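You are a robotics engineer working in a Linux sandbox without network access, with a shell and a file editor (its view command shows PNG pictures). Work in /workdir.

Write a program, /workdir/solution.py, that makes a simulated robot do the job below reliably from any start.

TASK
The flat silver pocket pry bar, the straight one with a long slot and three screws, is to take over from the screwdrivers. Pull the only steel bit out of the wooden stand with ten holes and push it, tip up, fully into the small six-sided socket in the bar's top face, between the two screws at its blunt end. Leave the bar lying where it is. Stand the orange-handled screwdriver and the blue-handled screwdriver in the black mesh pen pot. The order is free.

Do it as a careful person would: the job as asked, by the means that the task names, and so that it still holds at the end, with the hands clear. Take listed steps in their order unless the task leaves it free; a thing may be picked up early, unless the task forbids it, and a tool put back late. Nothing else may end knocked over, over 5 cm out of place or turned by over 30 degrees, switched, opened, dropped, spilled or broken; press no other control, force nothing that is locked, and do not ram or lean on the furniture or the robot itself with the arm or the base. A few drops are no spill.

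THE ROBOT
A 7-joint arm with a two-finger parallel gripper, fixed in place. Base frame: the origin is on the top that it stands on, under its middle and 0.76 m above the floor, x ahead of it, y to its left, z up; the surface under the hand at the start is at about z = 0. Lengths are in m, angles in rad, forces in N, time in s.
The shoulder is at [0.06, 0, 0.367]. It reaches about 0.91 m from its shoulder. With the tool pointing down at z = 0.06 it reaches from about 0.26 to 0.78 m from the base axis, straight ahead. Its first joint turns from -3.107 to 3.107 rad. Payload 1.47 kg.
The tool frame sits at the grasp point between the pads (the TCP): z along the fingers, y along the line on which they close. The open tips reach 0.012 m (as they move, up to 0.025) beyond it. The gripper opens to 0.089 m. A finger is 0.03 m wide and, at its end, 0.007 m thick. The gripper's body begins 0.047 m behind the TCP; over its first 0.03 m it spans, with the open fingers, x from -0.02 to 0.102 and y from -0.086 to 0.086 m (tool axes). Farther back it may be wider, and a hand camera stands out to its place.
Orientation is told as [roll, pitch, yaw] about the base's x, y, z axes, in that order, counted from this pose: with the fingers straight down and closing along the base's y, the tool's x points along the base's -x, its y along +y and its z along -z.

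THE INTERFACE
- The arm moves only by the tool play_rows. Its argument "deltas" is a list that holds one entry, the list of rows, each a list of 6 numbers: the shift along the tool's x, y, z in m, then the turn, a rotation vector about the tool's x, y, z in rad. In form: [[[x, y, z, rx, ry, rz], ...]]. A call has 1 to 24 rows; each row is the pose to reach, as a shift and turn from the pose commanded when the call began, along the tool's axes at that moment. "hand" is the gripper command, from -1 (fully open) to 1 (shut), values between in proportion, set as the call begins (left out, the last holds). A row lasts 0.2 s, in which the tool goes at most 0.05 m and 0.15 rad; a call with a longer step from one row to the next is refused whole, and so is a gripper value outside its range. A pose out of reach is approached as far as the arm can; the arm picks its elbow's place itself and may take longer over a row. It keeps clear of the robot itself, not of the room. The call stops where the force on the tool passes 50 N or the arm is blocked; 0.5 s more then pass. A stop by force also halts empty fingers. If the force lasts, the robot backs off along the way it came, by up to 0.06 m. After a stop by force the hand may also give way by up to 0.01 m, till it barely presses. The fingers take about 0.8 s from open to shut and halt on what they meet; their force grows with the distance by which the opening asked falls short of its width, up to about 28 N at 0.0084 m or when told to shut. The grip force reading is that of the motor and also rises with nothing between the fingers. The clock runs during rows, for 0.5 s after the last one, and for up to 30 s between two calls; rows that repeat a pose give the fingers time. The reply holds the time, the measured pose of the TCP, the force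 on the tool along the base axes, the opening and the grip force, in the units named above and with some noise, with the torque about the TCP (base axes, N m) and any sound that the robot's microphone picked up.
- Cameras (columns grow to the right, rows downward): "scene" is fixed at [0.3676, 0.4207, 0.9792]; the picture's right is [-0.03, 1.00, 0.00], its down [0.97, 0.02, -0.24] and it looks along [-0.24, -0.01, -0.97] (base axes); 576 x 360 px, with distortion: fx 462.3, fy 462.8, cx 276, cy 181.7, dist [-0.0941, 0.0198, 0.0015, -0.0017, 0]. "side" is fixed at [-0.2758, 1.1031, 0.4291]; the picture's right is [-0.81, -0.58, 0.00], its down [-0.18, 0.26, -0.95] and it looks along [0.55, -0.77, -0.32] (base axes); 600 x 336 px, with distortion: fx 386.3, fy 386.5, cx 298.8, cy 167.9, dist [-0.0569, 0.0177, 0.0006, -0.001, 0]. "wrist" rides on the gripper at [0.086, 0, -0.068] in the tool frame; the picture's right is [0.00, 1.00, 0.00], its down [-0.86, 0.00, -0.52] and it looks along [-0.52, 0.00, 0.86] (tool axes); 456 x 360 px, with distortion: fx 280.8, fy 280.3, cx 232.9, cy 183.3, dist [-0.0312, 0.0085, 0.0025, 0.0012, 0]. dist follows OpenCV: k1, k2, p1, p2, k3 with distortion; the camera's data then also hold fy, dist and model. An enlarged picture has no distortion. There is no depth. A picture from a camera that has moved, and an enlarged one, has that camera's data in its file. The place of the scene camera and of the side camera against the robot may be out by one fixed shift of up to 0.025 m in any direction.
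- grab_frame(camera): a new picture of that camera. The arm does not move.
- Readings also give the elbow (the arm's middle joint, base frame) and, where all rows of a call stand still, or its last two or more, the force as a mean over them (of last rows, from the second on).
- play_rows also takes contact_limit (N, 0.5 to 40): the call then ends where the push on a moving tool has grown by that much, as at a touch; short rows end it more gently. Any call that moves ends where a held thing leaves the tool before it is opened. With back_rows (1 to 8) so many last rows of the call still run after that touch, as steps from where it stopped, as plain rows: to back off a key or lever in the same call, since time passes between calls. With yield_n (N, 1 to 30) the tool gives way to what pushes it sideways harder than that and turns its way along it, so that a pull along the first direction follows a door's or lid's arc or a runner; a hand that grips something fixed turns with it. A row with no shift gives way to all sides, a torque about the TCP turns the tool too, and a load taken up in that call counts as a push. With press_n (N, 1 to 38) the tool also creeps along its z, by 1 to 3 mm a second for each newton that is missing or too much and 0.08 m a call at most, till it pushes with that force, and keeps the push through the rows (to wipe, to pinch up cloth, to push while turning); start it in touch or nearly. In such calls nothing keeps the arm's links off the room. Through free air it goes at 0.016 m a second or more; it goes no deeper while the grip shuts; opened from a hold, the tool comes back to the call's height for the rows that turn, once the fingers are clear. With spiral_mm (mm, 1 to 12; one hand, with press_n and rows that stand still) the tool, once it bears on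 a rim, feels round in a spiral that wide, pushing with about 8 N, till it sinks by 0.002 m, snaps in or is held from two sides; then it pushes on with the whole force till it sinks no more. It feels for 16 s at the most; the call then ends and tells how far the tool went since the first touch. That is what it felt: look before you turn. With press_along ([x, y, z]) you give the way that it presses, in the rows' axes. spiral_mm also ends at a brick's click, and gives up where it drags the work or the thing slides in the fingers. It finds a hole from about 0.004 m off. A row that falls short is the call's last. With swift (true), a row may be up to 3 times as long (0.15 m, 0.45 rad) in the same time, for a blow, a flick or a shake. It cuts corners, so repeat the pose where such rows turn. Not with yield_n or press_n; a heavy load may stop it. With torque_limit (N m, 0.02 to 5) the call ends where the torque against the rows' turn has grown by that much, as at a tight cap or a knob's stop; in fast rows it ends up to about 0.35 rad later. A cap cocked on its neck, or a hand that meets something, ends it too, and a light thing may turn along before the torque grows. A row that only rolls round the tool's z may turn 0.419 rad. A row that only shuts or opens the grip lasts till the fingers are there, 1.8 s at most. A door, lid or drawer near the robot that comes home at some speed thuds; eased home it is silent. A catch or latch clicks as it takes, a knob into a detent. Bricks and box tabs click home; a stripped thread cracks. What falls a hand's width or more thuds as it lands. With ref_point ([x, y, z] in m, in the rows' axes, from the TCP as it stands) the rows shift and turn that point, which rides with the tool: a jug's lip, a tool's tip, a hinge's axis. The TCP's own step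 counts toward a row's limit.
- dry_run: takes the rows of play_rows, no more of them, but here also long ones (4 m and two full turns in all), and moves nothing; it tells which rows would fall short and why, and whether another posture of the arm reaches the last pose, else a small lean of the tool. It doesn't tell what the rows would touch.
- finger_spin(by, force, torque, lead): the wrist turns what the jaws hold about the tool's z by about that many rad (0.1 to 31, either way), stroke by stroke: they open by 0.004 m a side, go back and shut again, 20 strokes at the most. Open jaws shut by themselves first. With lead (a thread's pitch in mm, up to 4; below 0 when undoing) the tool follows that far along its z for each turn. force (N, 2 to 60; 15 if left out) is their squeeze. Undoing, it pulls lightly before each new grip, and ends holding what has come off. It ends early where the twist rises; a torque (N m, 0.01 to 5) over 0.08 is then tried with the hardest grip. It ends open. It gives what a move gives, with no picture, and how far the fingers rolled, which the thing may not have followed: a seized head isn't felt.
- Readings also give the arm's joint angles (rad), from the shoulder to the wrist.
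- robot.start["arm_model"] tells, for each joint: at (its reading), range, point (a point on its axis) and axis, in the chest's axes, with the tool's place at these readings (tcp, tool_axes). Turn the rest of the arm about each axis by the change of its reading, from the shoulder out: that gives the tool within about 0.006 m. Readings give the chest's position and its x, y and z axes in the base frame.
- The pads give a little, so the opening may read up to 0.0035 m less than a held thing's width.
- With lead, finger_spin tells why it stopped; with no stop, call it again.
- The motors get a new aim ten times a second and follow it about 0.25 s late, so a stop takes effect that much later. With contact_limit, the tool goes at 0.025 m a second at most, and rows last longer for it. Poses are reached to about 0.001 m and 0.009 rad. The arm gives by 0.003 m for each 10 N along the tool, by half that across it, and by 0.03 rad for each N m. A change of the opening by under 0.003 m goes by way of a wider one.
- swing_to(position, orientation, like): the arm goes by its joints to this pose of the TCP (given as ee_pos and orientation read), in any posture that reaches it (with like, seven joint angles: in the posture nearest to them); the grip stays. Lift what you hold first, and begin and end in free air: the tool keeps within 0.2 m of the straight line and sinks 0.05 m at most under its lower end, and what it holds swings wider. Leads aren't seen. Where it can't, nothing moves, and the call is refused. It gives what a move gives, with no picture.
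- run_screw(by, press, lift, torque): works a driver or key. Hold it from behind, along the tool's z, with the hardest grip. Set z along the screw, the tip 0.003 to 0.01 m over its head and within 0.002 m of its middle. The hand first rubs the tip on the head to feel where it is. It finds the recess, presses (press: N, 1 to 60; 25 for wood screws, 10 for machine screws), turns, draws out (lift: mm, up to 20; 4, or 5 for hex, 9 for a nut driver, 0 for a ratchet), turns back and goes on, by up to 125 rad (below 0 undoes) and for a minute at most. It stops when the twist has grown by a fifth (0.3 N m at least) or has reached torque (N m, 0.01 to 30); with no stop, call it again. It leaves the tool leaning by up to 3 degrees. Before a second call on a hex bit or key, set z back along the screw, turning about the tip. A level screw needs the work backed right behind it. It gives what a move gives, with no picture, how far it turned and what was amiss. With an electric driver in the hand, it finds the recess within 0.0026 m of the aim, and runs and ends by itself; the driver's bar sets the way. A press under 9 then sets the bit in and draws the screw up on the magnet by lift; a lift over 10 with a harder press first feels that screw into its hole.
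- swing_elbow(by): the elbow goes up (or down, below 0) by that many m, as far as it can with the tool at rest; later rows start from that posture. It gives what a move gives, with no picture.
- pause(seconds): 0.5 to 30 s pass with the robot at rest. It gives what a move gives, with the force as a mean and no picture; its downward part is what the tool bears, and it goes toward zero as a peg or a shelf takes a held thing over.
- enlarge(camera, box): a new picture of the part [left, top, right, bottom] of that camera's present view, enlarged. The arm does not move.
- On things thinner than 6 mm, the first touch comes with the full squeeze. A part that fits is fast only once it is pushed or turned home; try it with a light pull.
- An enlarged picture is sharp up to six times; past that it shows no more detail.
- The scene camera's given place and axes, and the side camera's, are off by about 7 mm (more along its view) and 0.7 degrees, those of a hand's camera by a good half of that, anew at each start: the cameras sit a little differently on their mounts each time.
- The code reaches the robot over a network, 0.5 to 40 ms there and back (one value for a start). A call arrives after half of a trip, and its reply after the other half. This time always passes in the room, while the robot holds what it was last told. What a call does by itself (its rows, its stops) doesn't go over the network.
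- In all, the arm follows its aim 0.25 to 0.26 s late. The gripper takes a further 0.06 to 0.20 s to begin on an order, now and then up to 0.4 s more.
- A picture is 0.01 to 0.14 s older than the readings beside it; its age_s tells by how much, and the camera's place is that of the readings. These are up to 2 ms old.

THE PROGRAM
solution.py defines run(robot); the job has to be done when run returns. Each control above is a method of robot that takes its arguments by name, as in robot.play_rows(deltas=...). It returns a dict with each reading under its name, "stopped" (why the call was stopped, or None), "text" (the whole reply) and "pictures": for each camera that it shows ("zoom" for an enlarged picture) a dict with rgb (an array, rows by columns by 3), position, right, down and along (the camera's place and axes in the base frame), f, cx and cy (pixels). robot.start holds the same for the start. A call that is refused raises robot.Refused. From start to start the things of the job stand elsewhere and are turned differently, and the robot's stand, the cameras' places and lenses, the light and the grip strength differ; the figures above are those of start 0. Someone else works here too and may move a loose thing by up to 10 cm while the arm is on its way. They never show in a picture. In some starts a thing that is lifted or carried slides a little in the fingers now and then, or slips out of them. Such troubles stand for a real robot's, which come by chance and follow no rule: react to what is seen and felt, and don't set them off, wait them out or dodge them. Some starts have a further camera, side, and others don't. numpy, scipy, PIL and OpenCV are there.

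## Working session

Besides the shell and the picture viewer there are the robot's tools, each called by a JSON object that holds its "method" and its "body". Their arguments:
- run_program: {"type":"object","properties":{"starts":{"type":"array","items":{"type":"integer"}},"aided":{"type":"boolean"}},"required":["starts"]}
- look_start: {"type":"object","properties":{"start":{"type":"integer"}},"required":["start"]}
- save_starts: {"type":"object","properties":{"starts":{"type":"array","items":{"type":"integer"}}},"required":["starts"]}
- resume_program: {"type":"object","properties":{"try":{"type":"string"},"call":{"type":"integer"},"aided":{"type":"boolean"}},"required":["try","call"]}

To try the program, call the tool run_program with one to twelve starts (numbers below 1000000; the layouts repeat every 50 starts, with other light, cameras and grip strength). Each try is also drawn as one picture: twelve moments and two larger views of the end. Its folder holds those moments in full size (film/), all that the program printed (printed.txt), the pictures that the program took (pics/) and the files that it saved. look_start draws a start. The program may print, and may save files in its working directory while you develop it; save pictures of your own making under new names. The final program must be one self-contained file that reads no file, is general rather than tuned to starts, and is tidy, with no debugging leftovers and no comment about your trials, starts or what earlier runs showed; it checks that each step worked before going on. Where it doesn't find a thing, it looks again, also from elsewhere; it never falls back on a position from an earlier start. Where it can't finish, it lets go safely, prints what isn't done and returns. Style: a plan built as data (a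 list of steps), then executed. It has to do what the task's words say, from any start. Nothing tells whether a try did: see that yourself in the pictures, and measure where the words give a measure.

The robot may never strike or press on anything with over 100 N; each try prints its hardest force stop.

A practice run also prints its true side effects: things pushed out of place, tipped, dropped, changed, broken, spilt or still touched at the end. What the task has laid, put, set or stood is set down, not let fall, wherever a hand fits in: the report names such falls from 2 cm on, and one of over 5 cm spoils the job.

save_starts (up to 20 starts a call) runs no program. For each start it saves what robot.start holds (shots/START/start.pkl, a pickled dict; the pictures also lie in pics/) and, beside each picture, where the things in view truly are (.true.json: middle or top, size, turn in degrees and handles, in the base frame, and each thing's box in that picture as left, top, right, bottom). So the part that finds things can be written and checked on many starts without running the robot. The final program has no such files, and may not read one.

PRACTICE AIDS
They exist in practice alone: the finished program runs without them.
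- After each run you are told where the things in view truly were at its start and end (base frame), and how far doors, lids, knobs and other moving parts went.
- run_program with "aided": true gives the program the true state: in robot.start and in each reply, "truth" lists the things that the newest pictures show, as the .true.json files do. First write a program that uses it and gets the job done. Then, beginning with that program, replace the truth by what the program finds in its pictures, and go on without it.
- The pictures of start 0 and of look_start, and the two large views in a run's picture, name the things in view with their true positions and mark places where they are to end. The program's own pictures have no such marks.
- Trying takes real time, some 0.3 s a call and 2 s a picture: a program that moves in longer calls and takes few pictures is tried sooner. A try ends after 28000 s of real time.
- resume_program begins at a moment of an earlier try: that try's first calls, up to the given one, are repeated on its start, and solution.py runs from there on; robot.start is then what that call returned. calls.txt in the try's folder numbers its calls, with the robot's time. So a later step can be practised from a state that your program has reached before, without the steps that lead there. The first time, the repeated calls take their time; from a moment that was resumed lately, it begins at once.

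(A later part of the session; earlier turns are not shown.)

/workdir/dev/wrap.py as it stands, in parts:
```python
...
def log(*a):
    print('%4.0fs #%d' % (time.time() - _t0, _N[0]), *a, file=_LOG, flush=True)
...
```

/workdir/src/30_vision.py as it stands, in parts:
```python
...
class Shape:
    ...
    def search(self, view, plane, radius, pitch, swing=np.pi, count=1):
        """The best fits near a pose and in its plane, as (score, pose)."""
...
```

```bash
cd /workdir; awk '$2>="#116" && $2<="#160" && length($2)==4' runs/034_start20/log.txt | grep -v "RES loose" | cut -c1-210 | sed -n 1,150p
```

```text
 632s #116 S bar wrist 116 r=0.04 p=0.0015 | 0.45 [497.1, 350.1, 9.5] 46.2 err [-0.9, -0.9]
 632s #116 S pot wrist 116 r=0.04 p=0.0015 | 0.60 [441.6, 111.2, 98.0] 0.0 err [0.6, 1.2]
 634s #117 S pot wrist 117 r=0.018 p=0.001 | 0.68 [442.0, 112.0, 98.0] 0.0 err [1.0, 2.0]
 634s #117 S blue wrist 116 r=0.04 p=0.0015 | 0.56 [482.9, 44.3, 11.5] 43.4 err [-4.1, 4.3]
 635s #117    swing_to {} t=544.2 [611.7, 230.5, 264.9] w=29.9 F [0.0, -0.2, -0.7] 
 636s #117    swing_to {} t=545.5 [665.7, 400.7, 187.8] w=29.9 F [0.2, -0.1, -0.4] 
 636s #117    pause {} t=546.6 [665.8, 400.7, 187.9] w=29.9 F [-0.27, 0.26, 0.11] 
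 638s #118 S bar wrist 118 r=0.04 p=0.0015 | 0.52 [501.8, 356.4, 9.5] 46.1 err [3.8, 5.4]
 638s #118 S orange wrist 118 r=0.04 p=0.0015 | 0.63 [654.3, 438.6, 11.5] 7.8 err [-0.7, 3.6]
 639s #119 S orange wrist 119 r=0.018 p=0.001 | 0.60 [652.8, 437.8, 11.5] 7.7 err [-2.2, 2.8]
 640s #119    play_rows {'hand': 0.05617977528089879} t=548.6 [665.9, 400.7, 187.9] w=41.8 F [-0.08, 0.02, 0.1] 
 641s #119    swing_to {} t=552.1 [560.2, 426.1, 81.5] w=41.8 F [-0.1, -0.2, -0.6] 
 642s #119    pause {} t=553.2 [560.5, 426.1, 81.5] w=41.8 F [0.04, 0.03, -0.11] 
 643s #120 S Horange wrist 120 r=0.006 p=0.0007 | 0.79 [655.1, 435.9, 11.5] 5.9
 644s #120    play_rows {'contact_limit': 4.0} t=556.4 [591.8, 428.7, 30.2] w=41.8 F [-0.4, 0.0, -0.4] 
 645s #120    play_rows {'hand': 1.0} t=558.0 [592.0, 428.7, 30.5] w=0.0 F [0.05, 0.05, 0.11] 
 646s #120    play_rows {} t=559.1 [592.0, 428.7, 30.5] w=0.0 F [-0.17, 0.11, 0.0] 
 646s #120 SNAG the fingers did not get the orange
 646s #120    pause {} t=560.1 [592.0, 428.7, 30.5] w=0.0 F [0.33, 0.27, 0.05] 
 646s #120    play_rows {'hand': 0.7303370786516854} t=561.5 [592.0, 428.7, 30.4] w=11.9 F [-0.03, 0.39, 0.14] 
 647s #120    play_rows {} t=562.8 [576.1, 426.9, 57.6] w=11.9 F [-0.5, -0.2, -0.1] 
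 647s #120    play_rows {} t=564.0 [575.6, 427.1, 106.1] w=11.9 F [0.0, -0.4, 0.4] 
 648s #120    swing_to {} t=566.4 [447.7, 145.9, 304.2] w=11.9 F [-0.1, -0.6, -0.4] 
 649s #120    pause {} t=567.5 [447.9, 146.4, 304.2] w=11.9 F [0.1, -0.11, 0.11] 
 650s #121 S stand wrist 121 r=0.04 p=0.0015 | 0.81 [306.6, 331.3, 19.0] 44.8 err [0.6, 1.3]
 650s #121 S pot wrist 121 r=0.04 p=0.0015 | 0.66 [442.0, 111.4, 98.0] 0.0 err [1.0, 1.4]
 652s #122 S pot wrist 122 r=0.018 p=0.001 | 0.64 [442.7, 111.5, 98.0] 0.0 err [1.7, 1.5]
 652s #122 S blue wrist 121 r=0.04 p=0.0015 | 0.57 [483.9, 42.9, 11.5] 43.6 err [-3.1, 2.9]
 654s #122    swing_to {} t=572.3 [634.7, 406.6, 188.4] w=11.9 F [0.1, 0.0, -0.6] 
 654s #122    pause {} t=573.4 [634.7, 406.6, 188.6] w=11.9 F [0.11, -0.05, -0.05] 
 656s #123 S orange wrist 123 r=0.04 p=0.0015 | 0.16 [633.5, 441.8, 11.5] 18.6 err [-57.5, 61.8]
 656s #123 S orange wrist 123 r=0.14 p=0.002 | 0.56 [691.4, 383.6, 11.5] 2.7 err [0.4, 3.6] | 0.28 [542.0, 396.9, 11.5] -144.6 err [-149.0, 16.9]
 658s #124 S orange wrist 124 r=0.018 p=0.001 | 0.56 [689.2, 382.8, 11.5] 2.7 err [-1.8, 2.8]
 659s #124    play_rows {'hand': 0.05617977528089879} t=576.0 [634.6, 406.6, 188.5] w=42.0 F [0.12, -0.04, 0.23] 
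 660s #124    swing_to {} t=578.6 [596.8, 378.5, 81.2] w=42.0 F [-0.5, -0.5, -0.7] 
 660s #124    pause {} t=579.7 [596.7, 379.0, 81.6] w=42.0 F [-0.27, -0.21, 0.25] 
 662s #125 S Horange wrist 125 r=0.006 p=0.0007 | 0.79 [690.6, 380.7, 11.5] 0.8
 663s #125    play_rows {'contact_limit': 4.0} t=583.0 [626.6, 379.7, 30.6] w=42.0 F [0.1, 0.2, 0.4] 
 663s #125    play_rows {'hand': 1.0} t=584.5 [626.6, 379.6, 30.7] w=26.2 F [0.01, -0.18, 0.15] 
 664s #125    play_rows {} t=585.6 [626.6, 379.6, 30.8] w=26.2 F [-0.08, -0.12, -0.07] 
 665s #125    play_rows {} t=587.8 [628.3, 379.3, 60.6] w=0.0 F [-0.4, -0.6, 0.2] stopped in row 8: the held thing left the tool; the commanded pose is now the measured one
 665s #125 SNAG the orange slipped out of the fingers
 666s #125    pause {} t=588.8 [628.2, 379.2, 60.4] w=0.0 F [-0.04, -0.29, -0.2] 
 666s #125    play_rows {'hand': 0.7303370786516854} t=590.3 [628.2, 379.2, 60.4] w=12.0 F [-0.03, -0.22, 0.16] 
 667s #125    play_rows {} t=591.7 [611.8, 379.0, 85.8] w=12.0 F [0.1, -0.4, 0.3] 
 667s #125    play_rows {} t=592.8 [612.5, 379.1, 134.9] w=12.0 F [0.0, 0.1, -0.4] 
 668s #125    swing_to {} t=595.5 [448.5, 145.0, 304.5] w=12.0 F [-0.2, 0.2, -0.3] 
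 669s #125    pause {} t=596.6 [448.9, 145.0, 304.6] w=12.0 F [-0.17, 0.07, -0.07] 
 670s #126 S stand wrist 126 r=0.04 p=0.0015 | 0.81 [307.0, 330.9, 19.0] 45.0 err [1.0, 0.9]
 670s #126 S pot wrist 126 r=0.04 p=0.0015 | 0.64 [442.7, 110.5, 98.0] 0.0 err [1.7, 0.5]
 672s #127 S pot wrist 127 r=0.018 p=0.001 | 0.62 [442.8, 110.7, 98.0] 0.0 err [1.8, 0.7]
 672s #127 S blue wrist 126 r=0.04 p=0.0015 | 0.58 [487.0, 39.6, 11.5] 42.2 err [0.0, -0.4]
 673s #127    swing_to {} t=598.6 [593.3, 276.7, 276.0] w=12.0 F [0.5, 0.3, 0.7] 
 674s #127    swing_to {} t=600.1 [664.0, 406.5, 189.1] w=12.0 F [0.4, 0.2, 0.5] 
 674s #127    pause {} t=601.1 [663.2, 406.0, 188.0] w=12.0 F [-0.01, 0.15, -0.07] 
 676s #128 S bar wrist 128 r=0.04 p=0.0015 | 0.40 [499.3, 351.6, 9.5] 46.3 err [1.3, 0.6]
 678s #129 S bar wrist 129 r=0.018 p=0.001 | 0.40 [499.0, 352.0, 9.5] 46.7 err [1.0, 1.0]
 678s #129 S BAR_DETAILS wrist 129 r=0.018 p=0.0006 | 0.41 [498.3, 351.5, 9.5] 46.3
 679s #129 S BAR_DETAILS wrist 129 r=0.018 p=0.0006 | 0.17 [507.0, 368.5, 9.5] -133.9
 680s #129 S bar wrist 128 r=0.14 p=0.002 | 0.39 [501.9, 354.3, 9.5] -133.4 err [3.9, 3.3] | 0.22 [543.7, 384.2, 9.5] -141.1 err [45.7, 33.2]
 682s #130 S bar wrist 130 r=0.018 p=0.001 | 0.39 [502.0, 355.1, 9.5] -133.0 err [4.0, 4.1]
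 683s #130 S BAR_DETAILS wrist 130 r=0.018 p=0.0006 | 0.18 [502.2, 355.2, 9.5] -132.5
 684s #130 S BAR_DETAILS wrist 130 r=0.018 p=0.0006 | 0.41 [498.2, 351.7, 9.5] 46.1
 686s #131 S bar wrist 131 r=0.018 p=0.001 | 0.25 [531.4, 373.2, 9.5] -133.8 err [33.4, 22.2]
 686s #131 S orange wrist 128 r=0.04 p=0.0015 | 0.59 [689.2, 378.2, 11.5] -2.6 err [-0.8, 0.2]
 688s #132 S orange wrist 132 r=0.018 p=0.001 | 0.58 [689.7, 377.9, 11.5] -2.7 err [-0.3, -0.1]
 689s #132    play_rows {'hand': 0.05617977528089879} t=608.4 [663.2, 406.0, 188.0] w=42.2 F [0.12, 0.1, -0.36] 
 690s #132    swing_to {} t=609.7 [648.1, 412.3, 124.6] w=42.2 F [0.0, 0.4, 0.5] 
 690s #132    swing_to {} t=611.0 [596.5, 382.7, 81.5] w=42.2 F [0.3, 0.3, 0.4] 
 691s #132    pause {} t=612.1 [596.6, 382.8, 81.5] w=42.2 F [-0.1, -0.25, 0.14] 
 692s #133 S Horange wrist 133 r=0.006 p=0.0007 | 0.82 [690.2, 378.7, 11.5] -1.9
 693s #133    play_rows {'contact_limit': 4.0} t=615.4 [628.5, 381.0, 30.9] w=42.2 F [0.5, -0.6, -0.5] 
 694s #133    play_rows {'hand': 1.0} t=616.9 [628.8, 380.5, 30.9] w=26.0 F [-0.07, 0.01, 0.16] 
 694s #133    play_rows {} t=618.0 [628.8, 380.5, 30.9] w=26.0 F [0.2, 0.01, -0.04] 
 696s #133    play_rows {} t=620.5 [628.8, 380.7, 74.7] w=0.2 F [-0.3, 0.0, 0.5] 
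 696s #133 SNAG the orange slipped out of the fingers
 696s #133    pause {} t=621.6 [629.0, 380.7, 74.7] w=0.2 F [-0.31, -0.06, -0.03] 
 697s #133    play_rows {'hand': 0.7258426966292135} t=623.1 [629.0, 380.7, 74.7] w=12.1 F [-0.19, -0.17, 0.15] 
 697s #133    play_rows {} t=624.5 [612.2, 381.2, 102.0] w=12.1 F [-0.8, 0.0, -0.4] 
 698s #133    play_rows {} t=625.7 [613.4, 381.7, 151.5] w=12.1 F [0.0, 1.0, -0.3] 
 699s #133    swing_to {} t=628.3 [448.7, 143.9, 304.7] w=12.1 F [0.6, -1.4, 0.9] 
 699s #133    pause {} t=629.3 [449.1, 144.2, 304.9] w=12.1 F [-0.12, 0.02, 0.08] 
 701s #134 S stand wrist 134 r=0.04 p=0.0015 | 0.85 [306.9, 330.9, 19.0] 44.8 err [0.9, 0.9]
 701s #134 S pot wrist 134 r=0.04 p=0.0015 | 0.65 [443.0, 110.2, 98.0] 0.0 err [2.0, 0.2]
 703s #135 S pot wrist 135 r=0.018 p=0.001 | 0.60 [443.0, 111.1, 98.0] 0.0 err [2.0, 1.1]
 703s #135 S blue wrist 134 r=0.04 p=0.0015 | 0.59 [487.1, 40.1, 11.5] 42.3 err [0.1, 0.1]
 704s #135    swing_to {} t=631.3 [493.1, 75.9, 187.3] w=12.1 F [-1.1, 0.2, -0.3] 
 704s #135    pause {} t=632.4 [493.3, 76.2, 187.9] w=12.1 F [0.16, -0.01, 0.14] 
 706s #136 S blue wrist 136 r=0.04 p=0.0015 | 0.59 [486.4, 40.6, 11.5] 42.6 err [-0.6, 0.6]
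 708s #137 S blue wrist 137 r=0.018 p=0.001 | 0.60 [485.9, 41.2, 11.5] 43.2 err [-1.1, 1.2]
 708s #137    play_rows {'hand': 0.05617977528089879} t=634.6 [493.3, 76.2, 187.8] w=41.7 F [0.05, 0.11, 0.2] 
 709s #137    swing_to {} t=638.2 [472.8, 90.7, 159.7] w=41.7 F [0.6, 0.6, 0.6] 
 710s #137    swing_to {} t=641.7 [455.4, -31.6, 138.1] w=41.7 F [-0.2, 0.1, -0.4] 
 711s #137    swing_to {} t=642.8 [418.5, -22.5, 81.5] w=41.7 F [0.2, -0.5, 0.3] 
 711s #137    pause {} t=643.8 [418.5, -22.3, 81.5] w=41.7 F [0.0, -0.07, -0.04] 
 713s #138 S Hblue wrist 138 r=0.006 p=0.0007 | 0.75 [486.6, 40.8, 11.5] 42.8
 714s #138    play_rows {'contact_limit': 4.0} t=647.1 [440.8, -1.0, 31.6] w=41.7 F [-0.1, -0.6, -0.1] 
 714s #138    play_rows {'hand': 1.0} t=648.6 [440.8, -0.8, 31.6] w=26.6 F [-0.02, 0.06, 0.14] 
 715s #138    play_rows {} t=649.8 [440.8, -0.8, 31.6] w=26.6 F [-0.11, 0.24, 0.41] 
 716s #138    play_rows {} t=652.3 [440.4, -1.4, 77.2] w=16.7 F [-0.1, 0.3, 0.0] 
 716s #138 SNAG the blue slipped out of the fingers
 717s #138    pause {} t=653.3 [440.3, -1.5, 76.8] w=0.0 F [0.15, 0.01, 0.19] 
 718s #138    play_rows {'hand': 0.7303370786516854} t=654.9 [440.3, -1.5, 76.8] w=11.7 F [0.13, -0.16, 0.11] 
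 718s #138    play_rows {} t=656.2 [429.3, -12.5, 102.7] w=11.7 F [0.7, 0.0, 0.7] 
 719s #138    play_rows {} t=657.5 [428.8, -12.6, 150.6] w=11.7 F [-0.3, -1.0, 0.5] 
 720s #138    swing_to {} t=659.8 [459.7, 82.5, 304.6] w=11.7 F [0.1, 0.3, -0.6] 
 720s #138    pause {} t=660.9 [459.6, 82.4, 304.3] w=11.7 F [-0.13, -0.09, 0.13] 
 721s #139 S pot wrist 139 r=0.04 p=0.0015 | 0.65 [441.6, 110.8, 98.0] 0.0 err [0.6, 0.8]
 723s #140 S pot wrist 140 r=0.018 p=0.001 | 0.64 [442.4, 111.3, 98.0] 0.0 err [1.4, 1.3]
 723s #140 S blue wrist 139 r=0.04 p=0.0015 | 0.47 [511.7, 18.6, 11.5] 46.2 err [-1.3, 0.6]
 724s #140    swing_to {} t=662.7 [539.9, -4.8, 187.7] w=11.7 F [-0.4, 0.2, -0.4] 
 724s #140    pause {} t=663.8 [539.5, -4.3, 188.2] w=11.7 F [0.03, 0.08, 0.07] 
 726s #141 S blue wrist 141 r=0.04 p=0.0015 | 0.71 [512.0, 18.6, 11.5] 46.1 err [-1.0, 0.6]
 728s #142 S blue wrist 142 r=0.018 p=0.001 | 0.62 [511.5, 19.0, 11.5] 46.9 err [-1.5, 1.0]
 729s #142    play_rows {'hand': 0.05617977528089879} t=666.1 [539.5, -4.3, 188.2] w=41.9 F [0.0, -0.2, -0.06] 
 729s #142    swing_to {} t=667.7 [531.0, 20.2, 143.7] w=41.9 F [-0.4, 0.4, 0.1] 
 730s #142    swing_to {} t=669.4 [447.7, -48.9, 81.7] w=41.9 F [-0.2, -0.3, 0.5] 
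 730s #142    pause {} t=670.4 [448.1, -48.7, 81.8] w=41.9 F [0.03, 0.09, 0.19] 
 732s #143 S Hblue wrist 143 r=0.006 p=0.0007 | 0.80 [513.0, 18.7, 11.5] 46.2
 733s #143    play_rows {'contact_limit': 4.0} t=674.4 [469.1, -26.3, 30.4] w=41.9 F [0.2, 0.5, 1.0] 
 734s #143    play_rows {'hand': 1.0} t=675.9 [469.1, -26.3, 30.3] w=26.1 F [0.03, 0.0, 0.38] 
 734s #143    play_rows {} t=677.0 [469.1, -26.3, 30.3] w=26.1 F [-0.04, -0.14, 0.07] 
 735s #143    play_rows {} t=679.6 [469.4, -27.0, 68.7] w=0.0 F [0.4, 0.2, 0.1] stopped in row 10: the held thing left the tool; the commanded pose is now the measured on
 735s #143 SNAG the blue slipped out of the fingers
 736s #143    pause {} t=680.6 [469.2, -26.8, 68.6] w=0.0 F [0.04, -0.02, 0.11] 
 736s #143    play_rows {'hand': 0.7303370786516854} t=682.0 [469.3, -26.8, 68.6] w=12.1 F [-0.04, 0.06, -0.07] 
 737s #143    play_rows {} t=683.3 [458.3, -38.6, 95.0] w=12.1 F [0.4, 0.0, 0.1] 
 737s #143    play_rows {} t=684.4 [458.1, -37.9, 143.2] w=12.1 F [1.4, 0.3, -0.7] 
 738s #143    swing_to {} t=686.6 [459.3, 81.8, 304.8] w=12.1 F [-0.3, 0.8, -0.3] 
 739s #143    pause {} t=687.7 [459.4, 81.8, 304.6] w=12.1 F [0.06, -0.28, 0.04] 
 740s #144 S pot wrist 144 r=0.04 p=0.0015 | 0.57 [441.5, 111.8, 98.0] 0.0 err [0.5, 1.8]
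 742s #145 S pot wrist 145 r=0.018 p=0.001 | 0.65 [442.4, 111.6, 98.0] 0.0 err [1.4, 1.6]
 743s #145    swing_to {} t=690.3 [538.6, -4.0, 188.7] w=12.1 F [0.7, -0.1, -0.2] 
 743s #145    pause {} t=691.4 [538.5, -4.0, 188.7] w=12.1 F [0.09, -0.06, -0.28] 
 745s #146 S blue wrist 146 r=0.04 p=0.0015 | 0.70 [510.9, 17.1, 11.5] 47.8 err [-2.1, 0.1]
 747s #147 S blue wrist 147 r=0.018 p=0.001 | 0.61 [511.1, 17.0, 11.5] 47.2 err [-1.9, 0.0]
 747s #147    play_rows {'hand': 0.05617977528089879} t=694.3 [538.4, -4.9, 187.5] w=42.1 F [-0.21, -0.05, -0.12] 
 748s #147    swing_to {} t=695.9 [529.6, 18.0, 143.3] w=42.1 F [-0.5, 0.4, 0.5] 
 748s #147    swing_to {} t=697.5 [447.5, -51.2, 81.9] w=42.1 F [0.0, 0.3, 0.0] 
 749s #147    pause {} t=698.6 [447.7, -51.1, 81.8] w=42.1 F [-0.09, -0.07, 0.0] 
 751s #148 S Hblue wrist 148 r=0.006 p=0.0007 | 0.81 [512.1, 17.8, 11.5] 48.3
 751s #148    play_rows {'contact_limit': 4.0} t=701.9 [469.6, -29.0, 30.5] w=42.1 F [-0.6, 0.5, 0.3] 
 752s #148    play_rows {'hand': 1.0} t=703.4 [469.6, -29.0, 30.6] w=26.0 F [0.17, -0.2, 0.17] 
 753s #148    play_rows {} t=704.5 [469.6, -29.0, 30.6] w=26.0 F [0.38, -0.03, 0.24] 
 754s #148    play_rows {} t=706.8 [470.1, -28.5, 65.4] w=0.1 F [-0.1, -0.8, 0.7] stopped in row 9: the held thing left the tool; the commanded pose is now the measured one
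 754s #148 SNAG the blue slipped out of the fingers
 754s #148    pause {} t=707.9 [470.0, -28.6, 65.4] w=0.1 F [0.04, -0.27, -0.13] 
 755s #148    play_rows {'hand': 0.7280898876404494} t=709.4 [470.0, -28.6, 65.3] w=12.1 F [0.22, 0.29, -0.22] 
 755s #148    play_rows {} t=710.7 [460.3, -40.0, 90.2] w=12.1 F [-0.4, -0.4, 0.6] 
 755s #148    play_rows {} t=711.9 [458.8, -39.2, 140.0] w=12.1 F [-0.4, -0.2, 0.4] 
```

```bash
cd /workdir; cat > dev/t30.py <<'E'
import glob,re
for d in sorted(glob.glob('runs/0[23]*')):
    try: L=open(d+'/log.txt').read().split('\n')
    except: continue
    out=[]
    for i,l in enumerate(L):
        m=re.search(r"play_rows \{'hand': 1.0\} t=(\S+) \[(\S+), (\S+), (\S+)\] w=(\S+)",l)
        if m and float(m[5])>15:
            nxt=L[i+1:i+12]
            w=[float(x[1]) for x in (re.search(r'w=(\S+)',n) for n in nxt[:4]) if x]
            slip=[k for k,n in enumerate(nxt) if 'SNAG' in n]
            out.append('%s/%s/%s%s'%(m[4],w[0],w[1],'*%d'%slip[0] if slip else ''))
    if out: print(d[5:],' '.join(out))
E
python dev/t30.py
```

```text
022_start1 30.5/26.2/26.2 30.5/26.0/26.0 26.8/25.5/25.5 30.5/26.0/0.0*2
022_start11 30.4/26.1/26.1 30.6/26.1/26.1 30.0/25.9/25.9 30.5/25.9/25.9*3 30.5/26.2/26.2
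022_start7 31.1/26.3/26.3 31.0/25.9/25.9 30.9/26.0/26.0
022_start8 31.4/26.3/26.3 30.1/26.4/0.1*2 27.6/26.1/26.1 30.4/25.9/25.9 30.6/26.0/0.0*2
024_start11 30.4/25.9/25.9 29.5/26.1/26.1 31.0/26.1/26.1*4 30.0/25.8/25.8*4 31.1/25.7/25.7
024_start2 28.2/26.3/26.3 30.7/26.0/26.0 31.0/26.0/26.0
024_start7 32.0/26.0/26.0 29.5/26.0/26.0
026_start0 25.2/25.0/25.0
028_start10 25.3/25.2/25.2
028_start3 25.3/25.1/25.1
033_start20 30.4/26.0/26.0 31.2/25.9/25.9 29.4/26.2/26.2 30.4/26.4/26.4
033_start21 29.5/25.9/25.9*4 30.9/26.0/26.0 31.9/25.9/17.4*3 29.2/26.3/26.3
033_start22 30.5/25.8/25.8 27.8/25.5/25.5 31.5/25.9/25.9
033_start23 30.7/25.8/25.8 27.1/25.7/25.7 30.9/25.8/25.8
033_start24 29.2/26.1/26.1 31.6/25.9/25.9 31.2/26.0/26.0
033_start30 30.2/25.9/25.9 30.9/25.9/25.9 30.1/26.0/26.0
033_start33 30.6/26.1/26.1 30.0/25.7/25.7 30.3/25.9/25.9 31.1/26.0/26.0 31.6/26.1/26.1 30.8/26.2/26.2 29.7/25.9/25.9 29.7/26.1/26.1 30.8/25.9/25.9 30.5/26.6/26.6 31.0/25.9/25.9
033_start34 30.7/26.0/0.1*2 30.4/26.7/26.7 30.3/26.4/26.4 30.8/25.9/25.9 31.3/25.9/25.9*3 31.6/26.0/26.0
033_start5 29.5/26.0/26.0 31.0/26.0/26.0*3 26.4/25.5/25.5 31.0/26.1/26.1 30.9/25.9/25.9
033_start6 31.9/26.0/26.0 30.3/25.8/25.8
034_start20 30.7/26.2/0.0*2 30.9/26.0/0.2*2 31.6/26.6/16.7*2 30.3/26.1/0.0*2 30.6/26.0/0.1*2 30.1/25.7/25.7 30.7/26.0/26.0
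034_start25 31.0/26.0/26.0 31.0/26.0/26.0 29.8/26.0/26.0 30.9/26.1/26.1
034_start26 30.2/26.1/26.1 30.9/26.3/26.3
034_start27 26.8/25.4/25.4 31.3/25.7/25.7 30.2/26.0/0.0*2 26.8/25.7/25.7 32.5/25.8/25.8
034_start28 29.1/25.8/25.8 30.9/26.0/26.0 31.9/26.0/26.0
034_start29 31.3/26.0/26.0 30.5/26.2/26.2
034_start31 31.5/25.7/0.0*2 31.6/25.8/25.8 30.7/26.2/26.2
034_start33 30.9/26.1/26.1 29.4/26.1/26.1
```

```bash
cd /workdir; ls runs/034_start20 | grep -v '^v[0-9]'; ls runs/034_start20/film; cat runs/034_start20/printed.txt | tail -30
```

```text
calls.txt
film
film.png
log.txt
pics
printed.txt
solution.py
views.pkl
00_0s.png
01_40s.png
02_73s.png
03_106s.png
04_154s.png
05_219s.png
06_274s.png
07_383s.png
08_529s.png
09_653s.png
10_765s.png
11_884s.png
seat the bit in the pry bar's socket: a swing was stopped: the held thing left the tool; the commanded pose is now the measured one
seat the bit in the pry bar's socket: a swing was stopped: the held thing left the tool; the commanded pose is now the measured one
stand the orange screwdriver in the pot: the fingers did not get the orange
stand the orange screwdriver in the pot: the orange slipped out of the fingers
stand the orange screwdriver in the pot: the orange slipped out of the fingers
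stand the blue screwdriver in the pot: the blue slipped out of the fingers
stand the blue screwdriver in the pot: the blue slipped out of the fingers
stand the blue screwdriver in the pot: the blue slipped out of the fingers
real 888s, 185 pictures
```

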